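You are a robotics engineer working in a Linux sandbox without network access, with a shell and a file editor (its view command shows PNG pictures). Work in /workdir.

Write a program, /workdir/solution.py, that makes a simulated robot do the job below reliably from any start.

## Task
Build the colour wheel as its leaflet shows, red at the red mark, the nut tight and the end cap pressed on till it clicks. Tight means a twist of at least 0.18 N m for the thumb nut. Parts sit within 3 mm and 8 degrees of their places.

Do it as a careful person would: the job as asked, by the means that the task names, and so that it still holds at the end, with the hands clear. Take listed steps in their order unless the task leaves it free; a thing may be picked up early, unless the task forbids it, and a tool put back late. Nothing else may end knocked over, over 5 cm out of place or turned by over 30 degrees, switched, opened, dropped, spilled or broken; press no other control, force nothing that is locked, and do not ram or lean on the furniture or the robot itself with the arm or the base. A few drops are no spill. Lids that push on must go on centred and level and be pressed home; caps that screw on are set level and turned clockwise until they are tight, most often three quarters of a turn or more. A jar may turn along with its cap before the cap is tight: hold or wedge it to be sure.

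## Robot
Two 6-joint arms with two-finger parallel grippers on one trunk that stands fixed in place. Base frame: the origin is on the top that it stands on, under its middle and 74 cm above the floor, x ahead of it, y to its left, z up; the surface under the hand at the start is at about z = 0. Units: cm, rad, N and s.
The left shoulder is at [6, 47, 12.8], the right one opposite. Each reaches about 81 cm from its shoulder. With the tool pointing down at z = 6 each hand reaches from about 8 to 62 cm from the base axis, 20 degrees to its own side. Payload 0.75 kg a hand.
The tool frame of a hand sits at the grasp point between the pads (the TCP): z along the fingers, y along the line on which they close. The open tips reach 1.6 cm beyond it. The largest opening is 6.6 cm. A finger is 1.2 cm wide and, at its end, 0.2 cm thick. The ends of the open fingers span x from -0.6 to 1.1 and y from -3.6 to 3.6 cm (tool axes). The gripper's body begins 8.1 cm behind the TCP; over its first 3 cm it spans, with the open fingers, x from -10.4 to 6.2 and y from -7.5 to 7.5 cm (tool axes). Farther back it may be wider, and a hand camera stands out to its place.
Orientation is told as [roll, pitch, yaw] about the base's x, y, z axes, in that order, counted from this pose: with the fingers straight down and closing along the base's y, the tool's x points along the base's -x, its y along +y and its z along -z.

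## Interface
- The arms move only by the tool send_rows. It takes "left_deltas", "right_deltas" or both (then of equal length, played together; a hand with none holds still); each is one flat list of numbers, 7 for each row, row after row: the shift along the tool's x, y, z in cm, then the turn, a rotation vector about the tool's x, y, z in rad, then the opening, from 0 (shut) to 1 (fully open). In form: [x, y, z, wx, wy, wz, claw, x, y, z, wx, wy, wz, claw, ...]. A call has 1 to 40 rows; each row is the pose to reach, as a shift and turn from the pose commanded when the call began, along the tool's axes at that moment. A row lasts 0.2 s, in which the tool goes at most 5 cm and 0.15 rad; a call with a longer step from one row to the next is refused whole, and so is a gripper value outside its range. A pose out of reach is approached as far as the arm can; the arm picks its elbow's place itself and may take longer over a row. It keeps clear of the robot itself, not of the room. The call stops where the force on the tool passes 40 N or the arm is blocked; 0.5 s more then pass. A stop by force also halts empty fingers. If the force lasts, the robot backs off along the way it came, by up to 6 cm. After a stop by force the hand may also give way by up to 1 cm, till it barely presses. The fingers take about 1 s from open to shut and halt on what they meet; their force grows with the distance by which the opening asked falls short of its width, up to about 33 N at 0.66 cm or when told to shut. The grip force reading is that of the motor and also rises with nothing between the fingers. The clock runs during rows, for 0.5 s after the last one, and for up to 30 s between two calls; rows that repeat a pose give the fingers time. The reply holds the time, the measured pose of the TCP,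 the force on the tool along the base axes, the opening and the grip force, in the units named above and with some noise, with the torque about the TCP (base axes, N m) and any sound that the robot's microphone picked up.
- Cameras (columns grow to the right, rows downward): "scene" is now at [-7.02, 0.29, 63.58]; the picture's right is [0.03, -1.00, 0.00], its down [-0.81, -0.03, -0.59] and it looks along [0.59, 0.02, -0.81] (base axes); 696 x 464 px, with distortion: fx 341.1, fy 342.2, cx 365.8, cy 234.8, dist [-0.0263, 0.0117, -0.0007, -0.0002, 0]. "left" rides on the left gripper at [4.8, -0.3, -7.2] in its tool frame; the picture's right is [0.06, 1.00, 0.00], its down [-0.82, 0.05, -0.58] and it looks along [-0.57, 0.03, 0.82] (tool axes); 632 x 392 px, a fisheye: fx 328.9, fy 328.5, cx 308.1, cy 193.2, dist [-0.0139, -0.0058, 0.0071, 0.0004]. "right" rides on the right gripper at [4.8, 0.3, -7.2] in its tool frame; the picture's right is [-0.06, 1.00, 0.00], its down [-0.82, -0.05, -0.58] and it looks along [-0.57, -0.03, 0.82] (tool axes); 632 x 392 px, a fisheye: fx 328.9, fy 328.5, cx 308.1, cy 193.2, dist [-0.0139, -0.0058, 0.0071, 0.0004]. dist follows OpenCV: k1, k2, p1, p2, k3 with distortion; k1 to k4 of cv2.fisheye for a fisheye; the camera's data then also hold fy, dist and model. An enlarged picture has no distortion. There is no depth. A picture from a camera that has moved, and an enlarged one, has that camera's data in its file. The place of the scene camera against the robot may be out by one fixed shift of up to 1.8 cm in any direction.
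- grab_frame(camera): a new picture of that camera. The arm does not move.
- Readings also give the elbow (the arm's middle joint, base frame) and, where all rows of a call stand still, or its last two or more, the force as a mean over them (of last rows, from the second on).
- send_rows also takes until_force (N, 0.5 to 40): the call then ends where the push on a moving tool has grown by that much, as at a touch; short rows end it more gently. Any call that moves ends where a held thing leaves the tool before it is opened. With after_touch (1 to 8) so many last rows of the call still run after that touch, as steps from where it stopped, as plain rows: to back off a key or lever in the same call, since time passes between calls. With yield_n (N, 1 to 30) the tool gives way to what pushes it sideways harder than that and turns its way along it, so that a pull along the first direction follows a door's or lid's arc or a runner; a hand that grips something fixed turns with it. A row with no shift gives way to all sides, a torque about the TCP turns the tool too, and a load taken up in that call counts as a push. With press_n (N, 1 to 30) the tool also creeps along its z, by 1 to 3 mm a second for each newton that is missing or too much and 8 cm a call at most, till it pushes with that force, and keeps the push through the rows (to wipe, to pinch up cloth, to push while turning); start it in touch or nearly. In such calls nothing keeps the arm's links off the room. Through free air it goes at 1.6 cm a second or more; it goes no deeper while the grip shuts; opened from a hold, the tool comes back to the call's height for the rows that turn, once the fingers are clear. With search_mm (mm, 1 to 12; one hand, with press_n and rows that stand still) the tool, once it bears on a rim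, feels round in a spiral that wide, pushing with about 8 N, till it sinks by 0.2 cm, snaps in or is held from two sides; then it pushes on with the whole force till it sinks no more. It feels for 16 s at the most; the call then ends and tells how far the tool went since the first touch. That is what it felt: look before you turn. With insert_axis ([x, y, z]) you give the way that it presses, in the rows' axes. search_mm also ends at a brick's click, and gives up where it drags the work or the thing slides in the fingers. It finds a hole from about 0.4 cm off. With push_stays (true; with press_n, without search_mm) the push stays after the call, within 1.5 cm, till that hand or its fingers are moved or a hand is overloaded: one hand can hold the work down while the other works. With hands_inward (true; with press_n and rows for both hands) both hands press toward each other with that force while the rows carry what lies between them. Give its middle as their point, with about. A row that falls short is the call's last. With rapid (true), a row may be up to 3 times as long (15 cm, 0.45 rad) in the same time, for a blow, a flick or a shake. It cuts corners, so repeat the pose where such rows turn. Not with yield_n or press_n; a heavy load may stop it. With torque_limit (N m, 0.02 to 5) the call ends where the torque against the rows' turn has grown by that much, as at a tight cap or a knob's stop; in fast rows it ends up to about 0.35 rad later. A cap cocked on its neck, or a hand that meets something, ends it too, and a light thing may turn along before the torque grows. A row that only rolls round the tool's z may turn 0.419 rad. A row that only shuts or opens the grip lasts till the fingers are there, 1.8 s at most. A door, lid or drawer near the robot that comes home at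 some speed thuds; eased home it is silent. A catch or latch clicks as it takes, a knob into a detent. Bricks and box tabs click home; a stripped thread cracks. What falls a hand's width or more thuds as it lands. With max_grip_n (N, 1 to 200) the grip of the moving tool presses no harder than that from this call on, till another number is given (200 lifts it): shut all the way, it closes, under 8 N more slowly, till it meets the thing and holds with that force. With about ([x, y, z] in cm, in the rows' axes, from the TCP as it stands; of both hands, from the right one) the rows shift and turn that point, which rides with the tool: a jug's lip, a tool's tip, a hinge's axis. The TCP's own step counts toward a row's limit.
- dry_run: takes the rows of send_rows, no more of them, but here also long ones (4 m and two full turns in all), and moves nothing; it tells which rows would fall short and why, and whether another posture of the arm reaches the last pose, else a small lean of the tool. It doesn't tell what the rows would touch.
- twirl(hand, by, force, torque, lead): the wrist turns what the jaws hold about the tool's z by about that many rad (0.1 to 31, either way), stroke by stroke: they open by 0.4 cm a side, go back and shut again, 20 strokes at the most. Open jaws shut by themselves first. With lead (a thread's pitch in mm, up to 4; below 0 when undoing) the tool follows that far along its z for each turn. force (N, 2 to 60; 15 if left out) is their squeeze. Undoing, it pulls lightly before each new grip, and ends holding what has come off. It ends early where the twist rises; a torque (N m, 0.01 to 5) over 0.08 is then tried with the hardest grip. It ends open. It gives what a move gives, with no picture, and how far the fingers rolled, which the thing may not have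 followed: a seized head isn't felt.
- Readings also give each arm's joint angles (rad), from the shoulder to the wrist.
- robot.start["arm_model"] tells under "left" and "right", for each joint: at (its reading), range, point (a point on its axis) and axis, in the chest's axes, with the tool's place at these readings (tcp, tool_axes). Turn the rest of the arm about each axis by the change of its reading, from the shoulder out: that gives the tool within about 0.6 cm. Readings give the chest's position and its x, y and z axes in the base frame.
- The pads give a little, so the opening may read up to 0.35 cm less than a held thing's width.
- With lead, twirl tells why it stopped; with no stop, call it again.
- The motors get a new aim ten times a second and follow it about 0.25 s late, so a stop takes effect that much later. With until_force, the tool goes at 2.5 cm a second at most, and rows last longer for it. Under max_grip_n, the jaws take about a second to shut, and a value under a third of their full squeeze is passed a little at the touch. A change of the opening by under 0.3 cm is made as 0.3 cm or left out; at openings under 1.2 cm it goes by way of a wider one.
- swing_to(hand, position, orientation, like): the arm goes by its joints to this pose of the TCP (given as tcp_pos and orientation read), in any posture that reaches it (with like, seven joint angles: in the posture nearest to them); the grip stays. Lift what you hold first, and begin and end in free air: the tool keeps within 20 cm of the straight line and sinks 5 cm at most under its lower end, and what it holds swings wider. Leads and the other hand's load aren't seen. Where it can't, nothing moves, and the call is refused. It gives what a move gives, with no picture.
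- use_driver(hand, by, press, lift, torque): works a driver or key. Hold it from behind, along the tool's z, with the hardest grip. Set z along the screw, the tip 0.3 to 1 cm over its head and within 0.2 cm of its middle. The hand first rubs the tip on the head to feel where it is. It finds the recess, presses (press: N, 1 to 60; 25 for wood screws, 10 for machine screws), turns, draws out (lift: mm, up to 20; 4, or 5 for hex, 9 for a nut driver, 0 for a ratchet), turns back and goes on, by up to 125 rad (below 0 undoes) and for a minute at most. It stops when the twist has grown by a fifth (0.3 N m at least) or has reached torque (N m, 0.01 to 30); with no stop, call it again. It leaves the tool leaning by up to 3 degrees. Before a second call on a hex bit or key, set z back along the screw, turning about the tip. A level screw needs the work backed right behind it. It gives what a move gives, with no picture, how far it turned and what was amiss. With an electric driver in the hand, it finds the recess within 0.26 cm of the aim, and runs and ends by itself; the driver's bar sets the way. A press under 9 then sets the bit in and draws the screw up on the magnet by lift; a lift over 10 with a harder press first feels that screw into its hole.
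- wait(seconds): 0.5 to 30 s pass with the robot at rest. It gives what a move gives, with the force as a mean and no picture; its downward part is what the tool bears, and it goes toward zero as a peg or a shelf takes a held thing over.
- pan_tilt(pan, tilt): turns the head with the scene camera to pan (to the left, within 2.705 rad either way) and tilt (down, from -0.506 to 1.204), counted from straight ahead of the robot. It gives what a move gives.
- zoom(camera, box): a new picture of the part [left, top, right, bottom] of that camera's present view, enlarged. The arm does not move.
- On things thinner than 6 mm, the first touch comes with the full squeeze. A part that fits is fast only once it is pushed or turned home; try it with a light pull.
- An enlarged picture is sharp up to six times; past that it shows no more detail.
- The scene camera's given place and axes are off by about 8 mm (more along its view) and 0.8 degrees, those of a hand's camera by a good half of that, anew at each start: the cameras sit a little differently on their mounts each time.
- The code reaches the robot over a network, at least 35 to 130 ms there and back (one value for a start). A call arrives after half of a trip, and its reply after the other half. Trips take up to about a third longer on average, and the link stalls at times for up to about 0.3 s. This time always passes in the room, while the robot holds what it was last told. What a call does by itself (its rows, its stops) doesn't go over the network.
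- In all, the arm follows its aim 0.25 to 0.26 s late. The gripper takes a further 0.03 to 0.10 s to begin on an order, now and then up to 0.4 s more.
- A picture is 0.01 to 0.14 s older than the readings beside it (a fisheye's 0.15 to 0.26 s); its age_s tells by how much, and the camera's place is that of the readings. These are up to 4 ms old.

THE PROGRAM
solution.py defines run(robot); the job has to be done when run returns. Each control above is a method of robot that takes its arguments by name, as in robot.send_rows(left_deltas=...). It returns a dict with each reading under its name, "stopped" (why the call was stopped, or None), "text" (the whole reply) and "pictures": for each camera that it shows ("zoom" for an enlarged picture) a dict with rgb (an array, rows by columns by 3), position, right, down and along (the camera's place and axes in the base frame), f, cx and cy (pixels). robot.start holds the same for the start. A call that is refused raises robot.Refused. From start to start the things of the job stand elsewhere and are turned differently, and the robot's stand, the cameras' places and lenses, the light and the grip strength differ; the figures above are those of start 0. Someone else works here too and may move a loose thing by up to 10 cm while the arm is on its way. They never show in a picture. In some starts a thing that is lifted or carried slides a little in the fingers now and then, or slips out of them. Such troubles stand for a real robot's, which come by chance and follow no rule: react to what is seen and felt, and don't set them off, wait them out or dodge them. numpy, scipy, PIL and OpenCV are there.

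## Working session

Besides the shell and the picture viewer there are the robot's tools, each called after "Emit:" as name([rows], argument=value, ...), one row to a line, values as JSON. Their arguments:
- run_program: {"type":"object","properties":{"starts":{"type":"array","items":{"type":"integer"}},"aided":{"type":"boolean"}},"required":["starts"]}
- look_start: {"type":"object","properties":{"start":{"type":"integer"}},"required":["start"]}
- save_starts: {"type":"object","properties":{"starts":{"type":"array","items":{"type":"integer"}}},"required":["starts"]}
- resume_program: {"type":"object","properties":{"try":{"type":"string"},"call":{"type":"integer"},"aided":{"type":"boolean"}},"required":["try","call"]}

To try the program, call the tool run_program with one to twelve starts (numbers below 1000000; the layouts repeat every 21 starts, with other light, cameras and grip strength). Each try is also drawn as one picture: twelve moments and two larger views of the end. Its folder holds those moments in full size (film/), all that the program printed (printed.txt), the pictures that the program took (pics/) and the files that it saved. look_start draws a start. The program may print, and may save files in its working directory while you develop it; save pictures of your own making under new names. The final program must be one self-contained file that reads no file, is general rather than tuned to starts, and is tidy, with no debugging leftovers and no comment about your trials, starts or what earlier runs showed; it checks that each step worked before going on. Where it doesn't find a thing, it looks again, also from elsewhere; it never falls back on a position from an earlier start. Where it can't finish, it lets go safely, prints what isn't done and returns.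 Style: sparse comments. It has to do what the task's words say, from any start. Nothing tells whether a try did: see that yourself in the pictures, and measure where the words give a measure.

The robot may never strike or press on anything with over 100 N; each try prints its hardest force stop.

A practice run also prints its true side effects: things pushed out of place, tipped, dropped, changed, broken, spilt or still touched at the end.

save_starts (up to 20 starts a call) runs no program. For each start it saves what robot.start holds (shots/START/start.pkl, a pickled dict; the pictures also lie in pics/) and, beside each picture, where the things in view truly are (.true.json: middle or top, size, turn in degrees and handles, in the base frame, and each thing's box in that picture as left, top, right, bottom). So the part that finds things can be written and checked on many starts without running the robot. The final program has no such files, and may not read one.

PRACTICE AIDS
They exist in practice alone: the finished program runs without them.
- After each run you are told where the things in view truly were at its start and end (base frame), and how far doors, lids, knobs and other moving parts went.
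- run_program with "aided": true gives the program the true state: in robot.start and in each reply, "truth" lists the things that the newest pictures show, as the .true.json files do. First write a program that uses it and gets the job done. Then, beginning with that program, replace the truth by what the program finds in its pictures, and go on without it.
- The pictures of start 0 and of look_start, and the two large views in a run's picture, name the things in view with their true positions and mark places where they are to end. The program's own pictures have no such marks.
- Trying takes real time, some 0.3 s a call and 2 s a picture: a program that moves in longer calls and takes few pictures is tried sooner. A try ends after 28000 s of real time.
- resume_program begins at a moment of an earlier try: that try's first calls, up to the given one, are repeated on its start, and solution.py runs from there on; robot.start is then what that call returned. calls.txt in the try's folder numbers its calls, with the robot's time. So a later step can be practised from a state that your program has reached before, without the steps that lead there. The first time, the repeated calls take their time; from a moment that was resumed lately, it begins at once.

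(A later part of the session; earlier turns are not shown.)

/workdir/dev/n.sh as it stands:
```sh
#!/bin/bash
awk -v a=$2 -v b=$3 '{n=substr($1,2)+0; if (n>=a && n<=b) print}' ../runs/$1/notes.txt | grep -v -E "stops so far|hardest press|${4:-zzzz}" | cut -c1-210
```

Emit:
resume_program(try="032_start37", call=702)

```text
start 37: the program ran to its end; ended at 1715 s after 301 calls; force stops 0; side effects: cw cap is still touched; picture: runs/033_start37/film.png
truly, at the start (base frame, cm): red colour block middle [13.0, -9.2, 0.8], turned -173.0 degrees; orange colour block middle [34.4, -43.5, 1.7], turned -7.0 degrees; yellow colour block middle [19.5, 11.9, 1.4], turned 158.0 degrees; green colour block middle [49.2, 25.0, 1.7], turned 89.0 degrees; teal colour block middle [33.5, -28.7, 1.7], turned -82.0 degrees; blue colour block middle [20.0, 24.2, 1.5], turned 97.0 degrees; purple colour block middle [14.5, -21.7, 0.8], turned -156.0 degrees; pink colour block middle [33.5, 31.3, 1.7], turned -95.0 degrees; white shade block middle [41.9, 17.3, 2.3], turned -96.0 degrees; grey shade block middle [48.2, -45.9, 2.3], turned -146.0 degrees; black shade block middle [45.5, 37.2, 2.3], turned 179.0 degrees; brown shade block middle [41.9, -26.7, 2.3], turned -83.0 degrees; wooden hub middle [47.8, 13.1, 2.8], turned -177.0 degrees; pointer middle [49.2, -4.7, 1.3], turned -87.0 degrees; steel collar middle [43.0, 10.0, 1.3], turned 43.0 degrees; thumb nut middle [49.7, -22.1, 1.6], turned 96.0 degrees
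truly, at the end (base frame, cm): red colour block middle [39.7, -5.6, 3.5], turned -91.0 degrees; orange colour block middle [37.5, -10.7, 3.5], turned -136.0 degrees; yellow colour block middle [32.3, -12.7, 3.5], turned 179.0 degrees; green colour block middle [27.3, -10.4, 3.5], turned 134.0 degrees; teal colour block middle [25.2, -5.4, 3.5], turned 89.0 degrees; blue colour block middle [27.4, -0.3, 3.5], turned 43.0 degrees; purple colour block middle [32.6, 1.8, 3.5], turned -1.0 degrees; pink colour block middle [37.7, -0.5, 3.5], turned -46.0 degrees; white shade block middle [35.9, -5.6, 4.1], turned -91.0 degrees; grey shade block middle [32.4, -8.9, 4.1], turned 179.0 degrees; black shade block middle [29.1, -5.4, 4.1], turned 89.0 degrees; brown shade block middle [32.6, -2.0, 4.1], turned -1.0 degrees; wooden hub middle [32.5, -5.5, 4.6], turned 154.0 degrees; pointer middle [32.5, -5.5, 6.9], turned 179.0 degrees; steel collar middle [32.5, -5.5, 7.7], turned 26.0 degrees; thumb nut middle [32.5, -5.5, 8.8], turned 41.0 degrees
Trying again: the end cap slid in the fingers
```

```bash
cd /workdir/dev; ./n.sh 033_start37 0 9999 "miss|way|bear|stroke" | head -120
```

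```text
#705 plan end cap 6.87 left [  0.04   0.     2.08   0.   -11.46   0.  ] [17.57 23.04 -1.84 -0.01  0.02 -0.12] [  0.    0.    7.3  -0.    0.  -60. ] fit 33.09
#708 found end cap 0.92 [17.46 23.1  -1.79 -0.06  0.04 -0.29]
#710 close [17.46 23.12 -1.77  0.07  0.06 -0.08] 0.95 0.91
#713 at grip [-0.04 -0.01  0.1   0.16 -0.05  0.08] 2.7
#714 width 1.4 20.3
#718 hold [ 0.1  -0.02  0.1  -0.14  0.64  0.  ] 0.88 37
#718 wheel [ 0.38 -0.81 -0.06  0.02  0.09 -1.18] 0.87 214
#725 PECK [-0.02  0.1   8.62] [0.04 0.14 8.51] [0.18 0.14 8.3 ] [ 0.08 -0.69  0.23] 3.7 
#729 PECK [ 0.13 -0.02  8.73] [0.2  0.1  8.46] [0.31 0.09 8.29] [ 0.14 -1.04 -0.  ] 4.0 
#737 PECK [0.12 0.06 8.74] [-0.05  0.04  8.37] [-0.14  0.01  8.16] [-0.06 -0.46 -0.16] 2.3 
#741 PECK [0.21 0.02 8.67] [0.27 0.15 8.74] [0.41 0.17 8.24] [ 0.32 -0.81 -0.02] 4.1 
#749 PECK [-0.13 -0.06  8.73] [-0.21 -0.02  8.57] [-0.32 -0.03  8.31] [ 0.   -0.06 -0.02] 1.2 
#753 PECK [0.39 0.03 8.79] [0.52 0.04 8.41] [ 0.71 -0.05  8.23] [ 0.2  -0.98 -0.1 ] 4.4 
#761 PECK [-0.41 -0.13  8.8 ] [-0.59 -0.11  8.36] [-0.7  -0.08  8.33] [-0.   -0.4  -0.09] 4.0 
#764 hold [-0.08  0.01  0.03 -0.15  5.29 -0.  ] 0.95 41
#764 wheel [ 0.38 -0.81 -0.05 -0.01  0.13 -1.19] 0.85 200
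#768 PECK [-0.03  0.15  8.83] [0.08 0.14 8.31] [0.25 0.16 8.26] [-0.03 -0.86  0.14] 10.1 
#773 PECK [0.11 0.17 8.7 ] [0.35 0.15 8.29] [0.57 0.15 8.28] [ 0.02 -1.15 -0.23] 5.3 
#781 PECK [-0.2   0.15  8.34] [-0.17  0.16  8.32] [0.21 0.17 8.3 ] [-0.14 -1.03  0.07] 6.3 
#788 PECK [0.22 0.11 8.43] [0.34 0.23 8.48] [0.57 0.23 8.27] [ 0.41 -0.93 -0.01] 6.5 
#796 PECK [0.04 0.15 8.76] [-0.08  0.03  8.  ] [-0.09  0.    7.75] [-0.38  0.12 -0.01] 0.4 SUNK
#804 PECK [0.4  0.17 8.8 ] [0.55 0.11 8.59] [0.78 0.11 8.16] [-0.31 -1.38  0.33] 6.6 
#809 PECK [-0.34  0.12  8.78] [-0.14  0.07  8.27] [-0.11  0.02  7.7 ] [-0.09 -0.58  0.24] 2.6 SUNK
#812 hold [-0.2  -0.03  0.12  0.21  8.14 -0.  ] 0.76 31
#812 TROUBLE the end cap slid in the fingers
#817 hold [-0.04  0.02 -0.04  0.03  1.64  0.  ] 0.83 35
#819 set down [ 0.09  0.12  0.13  0.41 -0.72  0.4 ] 6.5
#824 plan end cap 6.89 right [  0.04   0.     2.08   0.   -11.46   0.  ] [ 0.14 11.94 -1.8  -0.92  0.01 90.4 ] [ 0.   0.   7.3  0.  -0.  75. ] fit 40.91
#827 found end cap 0.89 [ 0.21 11.77 -1.75 -0.5   0.24 89.56]
#829 close [ 0.21 11.77 -1.74 -0.15  0.43 90.57] 0.93 0.87
#833 at grip [-0.03 -0.23 -0.04  0.29 -0.    0.02] -0.4
#834 width 1.4 20.2
#838 hold [-0.06  0.05  0.06 -0.06  0.63 -0.  ] 1.0 46
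#838 wheel [ 0.32 -0.7  -0.05 -0.02  0.18 -0.96] 0.84 198
#841 PECK [-0.05  0.05  8.67] [-0.08  0.02  8.23] [-0.11  0.03  7.88] [-0.01 -0.1  -0.2 ] 3.0 SUNK
#847 PECK [ 0.09 -0.06  8.7 ] [ 0.25 -0.13  8.38] [ 0.57 -0.05  8.27] [ 0.11 -1.37 -0.15] 8.4 
#855 PECK [-0.07 -0.07  8.7 ] [-0.01 -0.01  8.29] [-0.01  0.06  7.76] [ 0.38  0.13 -0.33] 3.0 SUNK
#860 PECK [ 0.23 -0.01  8.68] [0.3  0.02 8.28] [0.55 0.04 8.22] [ 0.11 -0.96 -0.19] 7.7 
#865 PECK [-0.28 -0.05  8.57] [-0.27 -0.09  8.39] [-0.1  -0.1   8.32] [-0.   -0.52 -0.05] 6.1 
#870 PECK [ 0.38 -0.01  8.72] [0.36 0.11 8.27] [0.51 0.06 8.18] [ 0.1  -0.41  0.3 ] 7.7 
#874 PECK [-0.29  0.04  8.51] [-0.23 -0.    8.4 ] [ 0.   -0.08  8.32] [-0.   -1.08 -0.31] 6.3 
#877 hold [-0.11 -0.02  0.08  0.02 -0.48  0.  ] 0.78 36
#877 wheel [ 0.31 -0.69 -0.06 -0.02  0.18 -0.95] 0.83 192
#882 PECK [-0.02  0.16  8.56] [0.04 0.14 8.38] [0.23 0.09 8.24] [-0.34 -0.8  -0.03] 5.4 
#887 PECK [0.17 0.14 8.8 ] [0.22 0.1  8.28] [0.37 0.04 8.14] [-0.29 -0.85 -0.23] 6.9 
#891 PECK [-0.06  0.18  8.66] [0.   0.11 8.47] [0.1  0.08 7.88] [-0.24 -0.28 -0.13] 2.9 SUNK
#899 PECK [ 0.27 -0.04  8.63] [0.22 0.01 8.15] [0.08 0.04 7.66] [ 0.26  0.41 -0.06] 4.1 SUNK
#906 PECK [-0.18  0.19  8.66] [-0.1  0.2  8.5] [0.07 0.08 8.06] [-0.18 -1.14 -0.22] 3.4 SUNK
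#911 PECK [0.4  0.09 8.48] [0.42 0.15 8.35] [0.54 0.1  8.14] [-0.29 -0.52  0.1 ] 6.5 
#915 PECK [-0.39  0.13  8.66] [-0.32  0.03  8.51] [ 0.03 -0.03  8.38] [-0.17 -1.2  -0.13] 6.5 
#918 hold [-0.08 -0.01  0.07 -0.08 -0.53 -0.  ] 0.7 32
#918 wheel [ 0.3  -0.72 -0.08 -0.03  0.22 -0.97] 0.84 197
#922 PECK [-0.05 -0.19  8.5 ] [ 0.09 -0.1   8.29] [-0.    0.01  7.84] [ 0.32 -0.12  0.23] 3.8 SUNK
#930 PECK [-0.1   0.07  8.57] [-0.01  0.05  8.36] [ 0.01 -0.    7.96] [ 0.05  0.   -0.04] 3.4 SUNK
#934 PECK [-0.11 -0.12  8.75] [-0.02 -0.21  8.5 ] [ 0.19 -0.22  8.36] [-0.17 -0.68 -0.11] 6.6 
#942 PECK [ 0.37 -0.22  8.66] [ 0.4  -0.16  8.31] [ 0.56 -0.14  8.24] [ 0.05 -0.28 -0.04] 6.5 
#947 PECK [-0.29 -0.15  8.63] [-0.15 -0.23  8.54] [ 0.16 -0.26  8.42] [-0.39 -1.5   0.04] 6.5 
#954 PECK [ 0.36 -0.2   8.79] [ 0.47 -0.11  8.27] [ 0.65 -0.08  8.22] [-0.01 -0.8   0.14] 6.1 
#962 PECK [-0.34 -0.03  8.67] [-0.15 -0.11  8.53] [-0.05  0.02  7.91] [-0.18 -0.96 -0.04] 3.5 SUNK
#965 hold [-0.01  0.02  0.04 -0.09  0.47  0.  ] 0.72 33
#965 wheel [ 0.25 -0.76 -0.05 -0.04  0.27 -0.91] 0.83 193
#972 PECK [-0.19  0.08  8.62] [ 0.02 -0.01  8.35] [ 0.08 -0.    7.98] [-0.24 -0.58  0.1 ] 4.9 SUNK
#975 hold [-0.04 -0.02  0.04  0.01  2.73  0.  ] 0.6 27
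#975 wheel [ 0.31 -0.78 -0.07 -0.06  0.33 -0.88] 0.85 194
#979 PECK [-0.01 -0.03  8.49] [-0.04  0.04  8.07] [-0.06  0.05  7.79] [0.26 0.05 0.13] 4.4 SUNK
#982 hold [ 0.02 -0.01 -0.02  0.08  1.77  0.  ] 0.76 34
#982 wheel [ 0.3  -0.76 -0.06 -0.08  0.36 -0.88] 0.82 182
#985 PECK [ 0.05 -0.03  8.59] [ 0.05 -0.06  8.34] [-0.03 -0.01  7.88] [-0.01  0.24 -0.05] 4.4 SUNK
#988 hold [-0.05  0.04 -0.02 -0.01  1.73  0.  ] 0.79 37
#988 wheel [ 0.29 -0.78 -0.07 -0.1   0.36 -0.8 ] 0.82 181
#995 PECK [-0.11  0.05  8.63] [-0.07 -0.    8.24] [-0.08  0.02  7.9 ] [-0.12 -0.1  -0.22] 2.7 SUNK
#998 hold [-0.04 -0.03  0.06  0.11 -0.11  0.  ] 0.68 30
#998 wheel [ 0.31 -0.78 -0.05 -0.11  0.35 -0.84] 0.83 180
#1002 PECK [-0.03  0.05  8.58] [-0.1   0.08  8.19] [-0.18  0.08  7.82] [0.09 0.22 0.32] 1.9 SUNK
Traceback (most recent call last):
  File "solution.py", line 1958, in run
    b.assemble(b.parts[16])
    ~~~~~~~~~~^^^^^^^^^^^^^
  File "solution.py", line 1818, in assemble
    self.attempt(part)
    ~~~~~~~~~~~~^^^^^^
  File "solution.py", line 1781, in attempt
    then(target)
    ~~~~^^^^^^^^
  File "solution.py", line 1653, in fit
    self.thread(seat)
    ~~~~~~~~~~~^^^^^^
  File "solution.py", line 1956, in <lambda>
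    b.thread = lambda seat: pecks(b, seat)
                            ~~~~~^^^^^^^^^
  File "<string>", line 11, in pecks
KeyError
```

```bash
cd /workdir/dev; wc -l src/*; cat build.sh
```

```text
  100 src/a_geom.py
  145 src/b_shapes.py
  129 src/b_zparts.py
  171 src/c_view.py
  180 src/d_find.py
   58 src/d_table.py
  278 src/e_arm.py
  804 src/f_build.py
   14 src/g_run.py
 1879 total
#!/bin/bash
# usage: build.sh [experiment.py]
cd /workdir/dev
python - "$@" <<'P'
import glob,sys
s='\n\n'.join(open(f).read().rstrip('\n')+'\n' for f in sorted(glob.glob('src/*.py')))
if len(sys.argv)>1: s+=open('dev.py').read()+open(sys.argv[1]).read()
else: s=''.join(l for l in s.splitlines(True) if not l.lstrip().startswith('note('))
compile(s,'s','exec'); open('../solution.py','w').write(s)
P
```

```bash
cd /workdir/dev; cat src/e_arm.py
```

```text
# ---------------------------------------------------------------- arms

JOINTS = [0, 1, 3, 4, 5, 6]
WAIST, ROLL, ELBOW = 1.31, 2.85, 9.5
STIFFNESS = np.array([280, 280, 280, 60, 60, 30])
SAG = np.array([0, -0.005, -0.028, 0, 0, 0])


class Arm:
    """One arm, steered by its joints so that their offsets, sag and friction can be allowed for."""

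    def __init__(self, robot, side):
        self.robot, self.side = robot, side
        start = robot.start
        model, chest = start["arm_model"][side], frame(start["chest axes"], start["chest position"])
        self.zero, self.range = np.take(model["at"], JOINTS), np.take(model["range"], JOINTS, 0)
        self.points = apply(chest, np.take(model["point"], JOINTS, 0))
        self.axes = np.take(model["axis"], JOINTS, 0) @ chest[:3, :3].T
        self.axes /= norm(self.axes, axis=1, keepdims=True)
        self.twists = np.zeros((6, 4, 4))
        self.twists[:, :3, :3] = np.cross(np.eye(3), self.axes[:, None])
        self.twists[:, :3, 3] = np.cross(self.points, self.axes)
        self.tool_at_zero = chest @ frame(model["tool_axes"], model["tcp"])
        self.shoulder, elbow, wrist = self.points[[1, 2, 4]]
        self.wrist, self.mirror = apply(inv(self.tool_at_zero), wrist), -np.sign(self.shoulder[1])
        self.stretch = norm(elbow - self.shoulder) + norm(wrist - elbow)
        self.q, self.slack, self.claw, self.snapped = self.zero, np.zeros(6), 1.0, False
        self.read(start)
        self.stated_mount = inv(self.forward(self.q)) @ View(start["pictures"][side]).stated
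        self.base, self.offsets, self.mount = np.eye(4), np.zeros(6), self.stated_mount
        self.white, self.setbacks = None, []

    def chain(self, q):
        turn = (q - self.zero)[:, None, None]
        links = np.eye(4) + np.sin(turn) * self.twists + (1 - np.cos(turn)) * (self.twists @ self.twists)
        return np.array(list(itertools.accumulate(links, np.matmul)))

    def forward(self, q):
        return self.chain(q)[-1] @ self.tool_at_zero

    def jacobian(self, q):
        chain = self.chain(q)
        T = chain[-1] @ self.tool_at_zero
        axes = (chain[:, :3, :3] @ self.axes[..., None])[..., 0]
        points = (chain[:, :3, :3] @ self.points[..., None])[..., 0] + chain[:, :3, 3]
        return T, np.c_[np.cross(axes, T[:3, 3] - points), axes].T

    def inverse(self, goal, q):
        for _ in range(20):
            T, J = self.jacobian(q)
            error = np.r_[goal[:3, 3] - T[:3, 3], cv2.Rodrigues(goal[:3, :3] @ T[:3, :3].T)[0].ravel()]
            step = np.linalg.solve(J, error)
            q = q + step / max(1, 2 * abs(step).max())
            if abs(step).max() < 1e-4:
                break
        return q

    def tool_at(self, q):
        return self.base @ self.forward(q + self.offsets)

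    @property
    def tool(self):
        return self.tool_at(self.q)

    def posture(self, T):
        """For poses of the tool: spare reach, the waist's turn inward, the elbow's way outward, wrist pitch and roll."""
        T = inv(self.base) @ T
        wrist = T[..., :3, :3] @ self.wrist + T[..., :3, 3] - self.shoulder
        distance, heading = norm(wrist, axis=-1), np.arctan2(wrist[..., 1], wrist[..., 0])
        rise, bend = np.arcsin(wrist[..., 2] / distance), np.arccos(np.minimum(distance / self.stretch, 1))
        forearm, y, z = polar(np.cos(rise - bend), heading, np.sin(rise - bend)), T[..., :3, 1], T[..., :3, 2]
        hinge, waist = np.cross(forearm, z), self.mirror * heading
        roll = self.mirror * np.arctan2((np.cross(hinge, y) * z).sum(-1), (hinge * y).sum(-1)) - self.offsets[5]
        elbow = -self.stretch / 2 * np.cos(rise + bend) * np.sin(waist)
        return self.stretch - distance, waist, elbow, np.arccos((forearm * z).sum(-1)), roll

    def strain(self, T):
        """How near the arm is to its limits, and to poses where it has failed; infinite beyond its limits."""
        spare, waist, elbow, pitch, roll = self.posture(T)
        rooms = np.array([(spare - 0.6) / 5, (WAIST - waist) * 10, 2 * (ELBOW - elbow),
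                          (self.range[4, 1] - 0.08 - pitch) * 10, (self.range[5, 1] - 0.08 - abs(roll)) * 3])
        strain = np.where((rooms > 0).all(0), (1 / (0.18 + abs(rooms))).sum(0), np.inf)
        return strain + sum(weight * np.maximum(0, 1 - apart(T, failed) / 2) for failed, weight in self.setbacks)

    def berth(self, T, width):
        """For poses of the tool: how far the hand is from where the robot would halt it before its own mount."""
        points = np.vstack([PALM, *(finger_hull(side, width)[[0, 4, 8, 11, 23]].reshape(-1, 3) for side in (-1, 1))])
        points = apply(inv(self.base) @ T, points) - self.shoulder * (1, 1, 0)
        return norm(points - np.clip(points, (-10, -2.9, -10), (4.6, 2.9, 6.2)), axis=-1).min(-1) - 7.15

    def joints(self, T):
        """The joint readings at which the tool truly is at T, or None if it can't get there."""
        spare, waist, elbow, pitch, roll = self.posture(T)
        if spare < 0.25 or waist > WAIST + 0.025 or elbow > ELBOW + 0.7:
            return None
        q = self.inverse(inv(self.base) @ T, np.array([waist, 0.2, 1.3, 0, pitch, roll])) - self.offsets
        return q if (q > self.range[:, 0] + 0.01).all() and (q < self.range[:, 1] - 0.01).all() else None

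    def need(self, T):
        q = self.joints(T)
        if q is None:
            raise Trouble(f"the {self.side} hand can't reach its goal")
        return q

    def read(self, reply):
        T = pose(*reply[self.side + "_tcp_pos"])
        T[:3, :3] = Rotation.from_euler("xyz", reply[self.side + "_orientation"]).as_matrix()
        self.q = self.inverse(T @ DOWN, np.take(reply[self.side + "_joint angles"], JOINTS))
        self.width, self.squeeze, self.reply = reply[self.side + "_width"], reply[self.side + "_grip_force"], reply
        self.snapped |= any(sound in str(reply.get("heard")) for sound in ("snap", "click"))

    def friction(self, q):
        """How far the command has to lead each joint before it moves."""
        reach = norm(self.forward(q)[:2, 3] - self.shoulder[:2])
        return np.array([3.5, 1.5 + 0.21 * reach, 8, 3, 3, 4]) / 1000

    def rows(self, path):
        """The rows for a list of joint positions, with the last one and the lead of its command."""
        origin, rows, last, lead = inv(self.forward(self.q + SAG + self.slack)), [], self.q, self.slack
        row = np.zeros(6)
        for q in path:
            turning = abs(q - last) > 3e-4
            lead, last = np.where(turning, self.friction(q) * np.sign(q - last), lead), np.where(turning, q, last)
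            turn, row = row[3:], unpose(origin @ self.forward(last + SAG + lead))
            if norm(row[3:] - turn) > PI:
                row[3:] *= 1 - 2 * PI / norm(row[3:])
            rows += [*row, self.claw]
        return {self.side + "_deltas": [float(x) for x in rows]}, last, lead

    def send(self, path, free=True, **options):
        """Plays a list of joint positions. With free, nothing but friction holds the arm back."""
        for begin in range(0, len(path), 40):
            before = self.q
            rows, last, lead = self.rows(path[begin:begin + 40])
            self.read(self.robot.send_rows(**rows, **options))
            if self.reply["stopped"] or "out of reach" in self.reply["text"]:
                self.slack = -SAG
                if "left the tool" in self.reply["text"]:
                    raise Trouble(f"a part slipped out of the {self.side} hand")
                return False
            self.slack, band = last + lead - self.q, self.friction(self.q)
            if free:
                moved = (abs(self.q - before) > 1.5e-3) & (last != before)
                self.slack = np.where(moved, band * np.sign(lead), np.clip(self.slack, -band, band))
        return True

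    def route(self, goals, pace=1.0):
        """Joint positions on the way through some poses."""
        path, last = [], self.q
        for q in map(self.need, goals):
            way = self.jacobian((q + last) / 2)[1] @ (q - last)
            count = int(max(norm(way[:3]) / 2.6, norm(way[3:]) / 0.1, abs(q - last).max() / 0.1) / pace + 1 + 1 / pace)
            share = np.linspace(0, 1, count + 1)[1:, None]
            path += [*(last + (q - last) * (share - 0.04 * np.sin(2 * PI * share))), q]
            last = q
        return path

    def allows(self, *goals):
        """Whether the arm keeps clear of the robot itself on the way through some poses."""
        return "short" not in self.robot.dry_run(**self.rows(self.route(goals, 3)[:40])[0])["text"]

    def swing(self, *goals):
        if not self.send(self.route(goals)):
            raise Trouble(f"the {self.side} hand was stopped on its way")

    def glide(self, goal, stride=0.5, free=True, **options):
        """Goes to a pose in a straight line."""
        start = self.tool
        way = unpose(inv(start) @ goal)
        count = int(max(norm(way[:3]) / stride, norm(way[3:]) / 0.08)) + 1
        path = [self.need(start @ pose(*way * k / count)) for k in range(1, count + 1)]
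        return self.send(path + path[-1:], free, **options)

    def miss(self, goal, point=(0, 0, 0)):
        return apply(goal, point) - apply(self.tool, point)

    def settle(self, goal, across, height, point=(0, 0, 0), tries=5):
        """Brings a point of the tool close to its goal, at last with the wrist, which sticks least."""
        for _ in range(tries):
            miss, turn = self.miss(goal, point), unpose(inv(self.tool) @ goal)[3:]
            note("  miss", miss, np.degrees(turn))
            coarse = abs(miss[2]) > height or norm(turn) > 0.02 or norm(miss[:2]) > 0.3
            if not coarse and norm(miss[:2]) < across:
                return True
            step = self.need(goal) - self.q
            if norm(miss) > 1.5 or norm(turn) > 0.07:
                self.glide(goal)
                continue
            if coarse:
                step[abs(step) < 1.2e-3] = 0
            else:
                J = np.array([apply(self.tool_at(self.q + e * 1e-4), point) - apply(self.tool, point)
                              for e in np.eye(6)[3:5]]).T / 1e-4
                step = np.r_[0, 0, 0, np.linalg.solve(J[:2], miss[:2]), step[5] * (abs(step[5]) > 4e-3)]
            self.send([self.q + step] * 3)
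        return False

    def rise(self, height):
        """Goes straight up, as far as the arm can."""
        goals = [raised(self.tool, z) for z in np.arange(height, 0.2, -0.5)]
        goal = next((T for T in goals if self.joints(T) is not None), self.tool)
        for _ in range(4):
            if self.miss(goal)[2] > 0.6:
                self.glide(goal, 0.8)

    def bear(self, force):
        """Pushes straight down with about that force, without leaning the tool."""
        step = self.jacobian(self.q)[1][2] / 100 / STIFFNESS * -force
        self.send([self.q + step * share for share in (0.25, 0.5, 0.75, 1, 1, 1)], False)

    def ease(self):
        self.bear(0.5)

    def search(self, force, width):
        """Feels for a hole in a spiral; True if the held thing sank into it."""
        down = -(self.base @ self.forward(self.q + SAG + self.slack))[2, :3]
        if not self.send([self.q] * 2, False, press_n=force, search_mm=width, insert_axis=[float(x) for x in down]):
            return True
        rows = [float(x) for k in range(1, 8) for x in (*0.2 * k * down, 0, 0, 0, self.claw)]
        self.read(self.robot.send_rows(**{self.side + "_deltas": rows}, until_force=1))  # a stop resets the command
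        self.slack = -SAG
        return False

    @property
    def rolled(self):
        return self.mirror * self.q[5]

    def roll(self, to, step, **options):
        """Turns the wrist alone, to an angle counted clockwise from its middle. False if it was stopped."""
        whole = np.clip(to, -ROLL, ROLL) - self.rolled
        for by in [whole / 2] * 2 if abs(whole) > 3 else [whole]:
            turns = [*np.linspace(0, by, int(abs(by) / step) + 2)[1:], by, by]
            rows = [x for turn in turns for x in (0, 0, 0, 0, 0, float(turn), self.claw)]
            self.read(self.robot.send_rows(**{self.side + "_deltas": rows}, **options))
            if self.reply["stopped"]:
                self.slack = -SAG
                return False
        return True

    @property
    def push(self):
        return self.reply[self.side + "_ft_force"][2]

    @property
    def twist(self):
        return self.reply[self.side + "_wrist_torque"][2]

    def jaws(self, width):
        self.claw = float(np.clip(width / FULL_OPEN, 0, 1))
        self.send([self.q] * 2, False)

    def look(self):
        """A picture from the hand's camera, with the fingers masked."""
        time.sleep(0.3)  # the picture is older than the readings
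        view = View(self.robot.grab_frame(camera=self.side)["pictures"][self.side])
        view.mount = self.mount @ inv(self.forward(self.q) @ self.stated_mount) @ view.stated
        view.pose, view.white = self.tool @ view.mount, self.white
        view.cover_fingers(inv(view.mount), self.width)
        return view

    def calibrate(self, sightings, fingers=None):
        """Fits the base, the joints' offsets and the camera's mount to sightings of the wheel."""
        def unpack(x):
            return pose(*x[:6]) @ base, x[6:12], pose(*x[12:]) @ self.stated_mount

        def errors(x):
            base, offsets, mount = unpack(x)
            seen = [unpose(base @ self.forward(q + offsets) @ mount @ T) / (0.04, 0.04, 0.05, 0.002, 0.002, 0.002)
                    for q, T in sightings]
            prior = np.r_[x[3:5] / 0.005, offsets / (0.005, 0.007, 0.007, 0.04, 0.03, 0.03), x[12:15] / 0.6, x[15:] / 0.007]
            if fingers is not None:
                prior = np.r_[prior, (mount[:3, 3] - fingers) / 0.03]
            return np.r_[np.ravel(seen), prior]

        base = pose(*self.base[:3, 3], rz=yaw_of(self.base))
        fit = least_squares(errors, np.zeros(18), loss="soft_l1", f_scale=2, x_scale="jac")
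        self.base, self.offsets, self.mount = unpack(fit.x)
        return np.abs(fit.fun[:6 * len(sightings)]).reshape(-1, 6).max(1)
```

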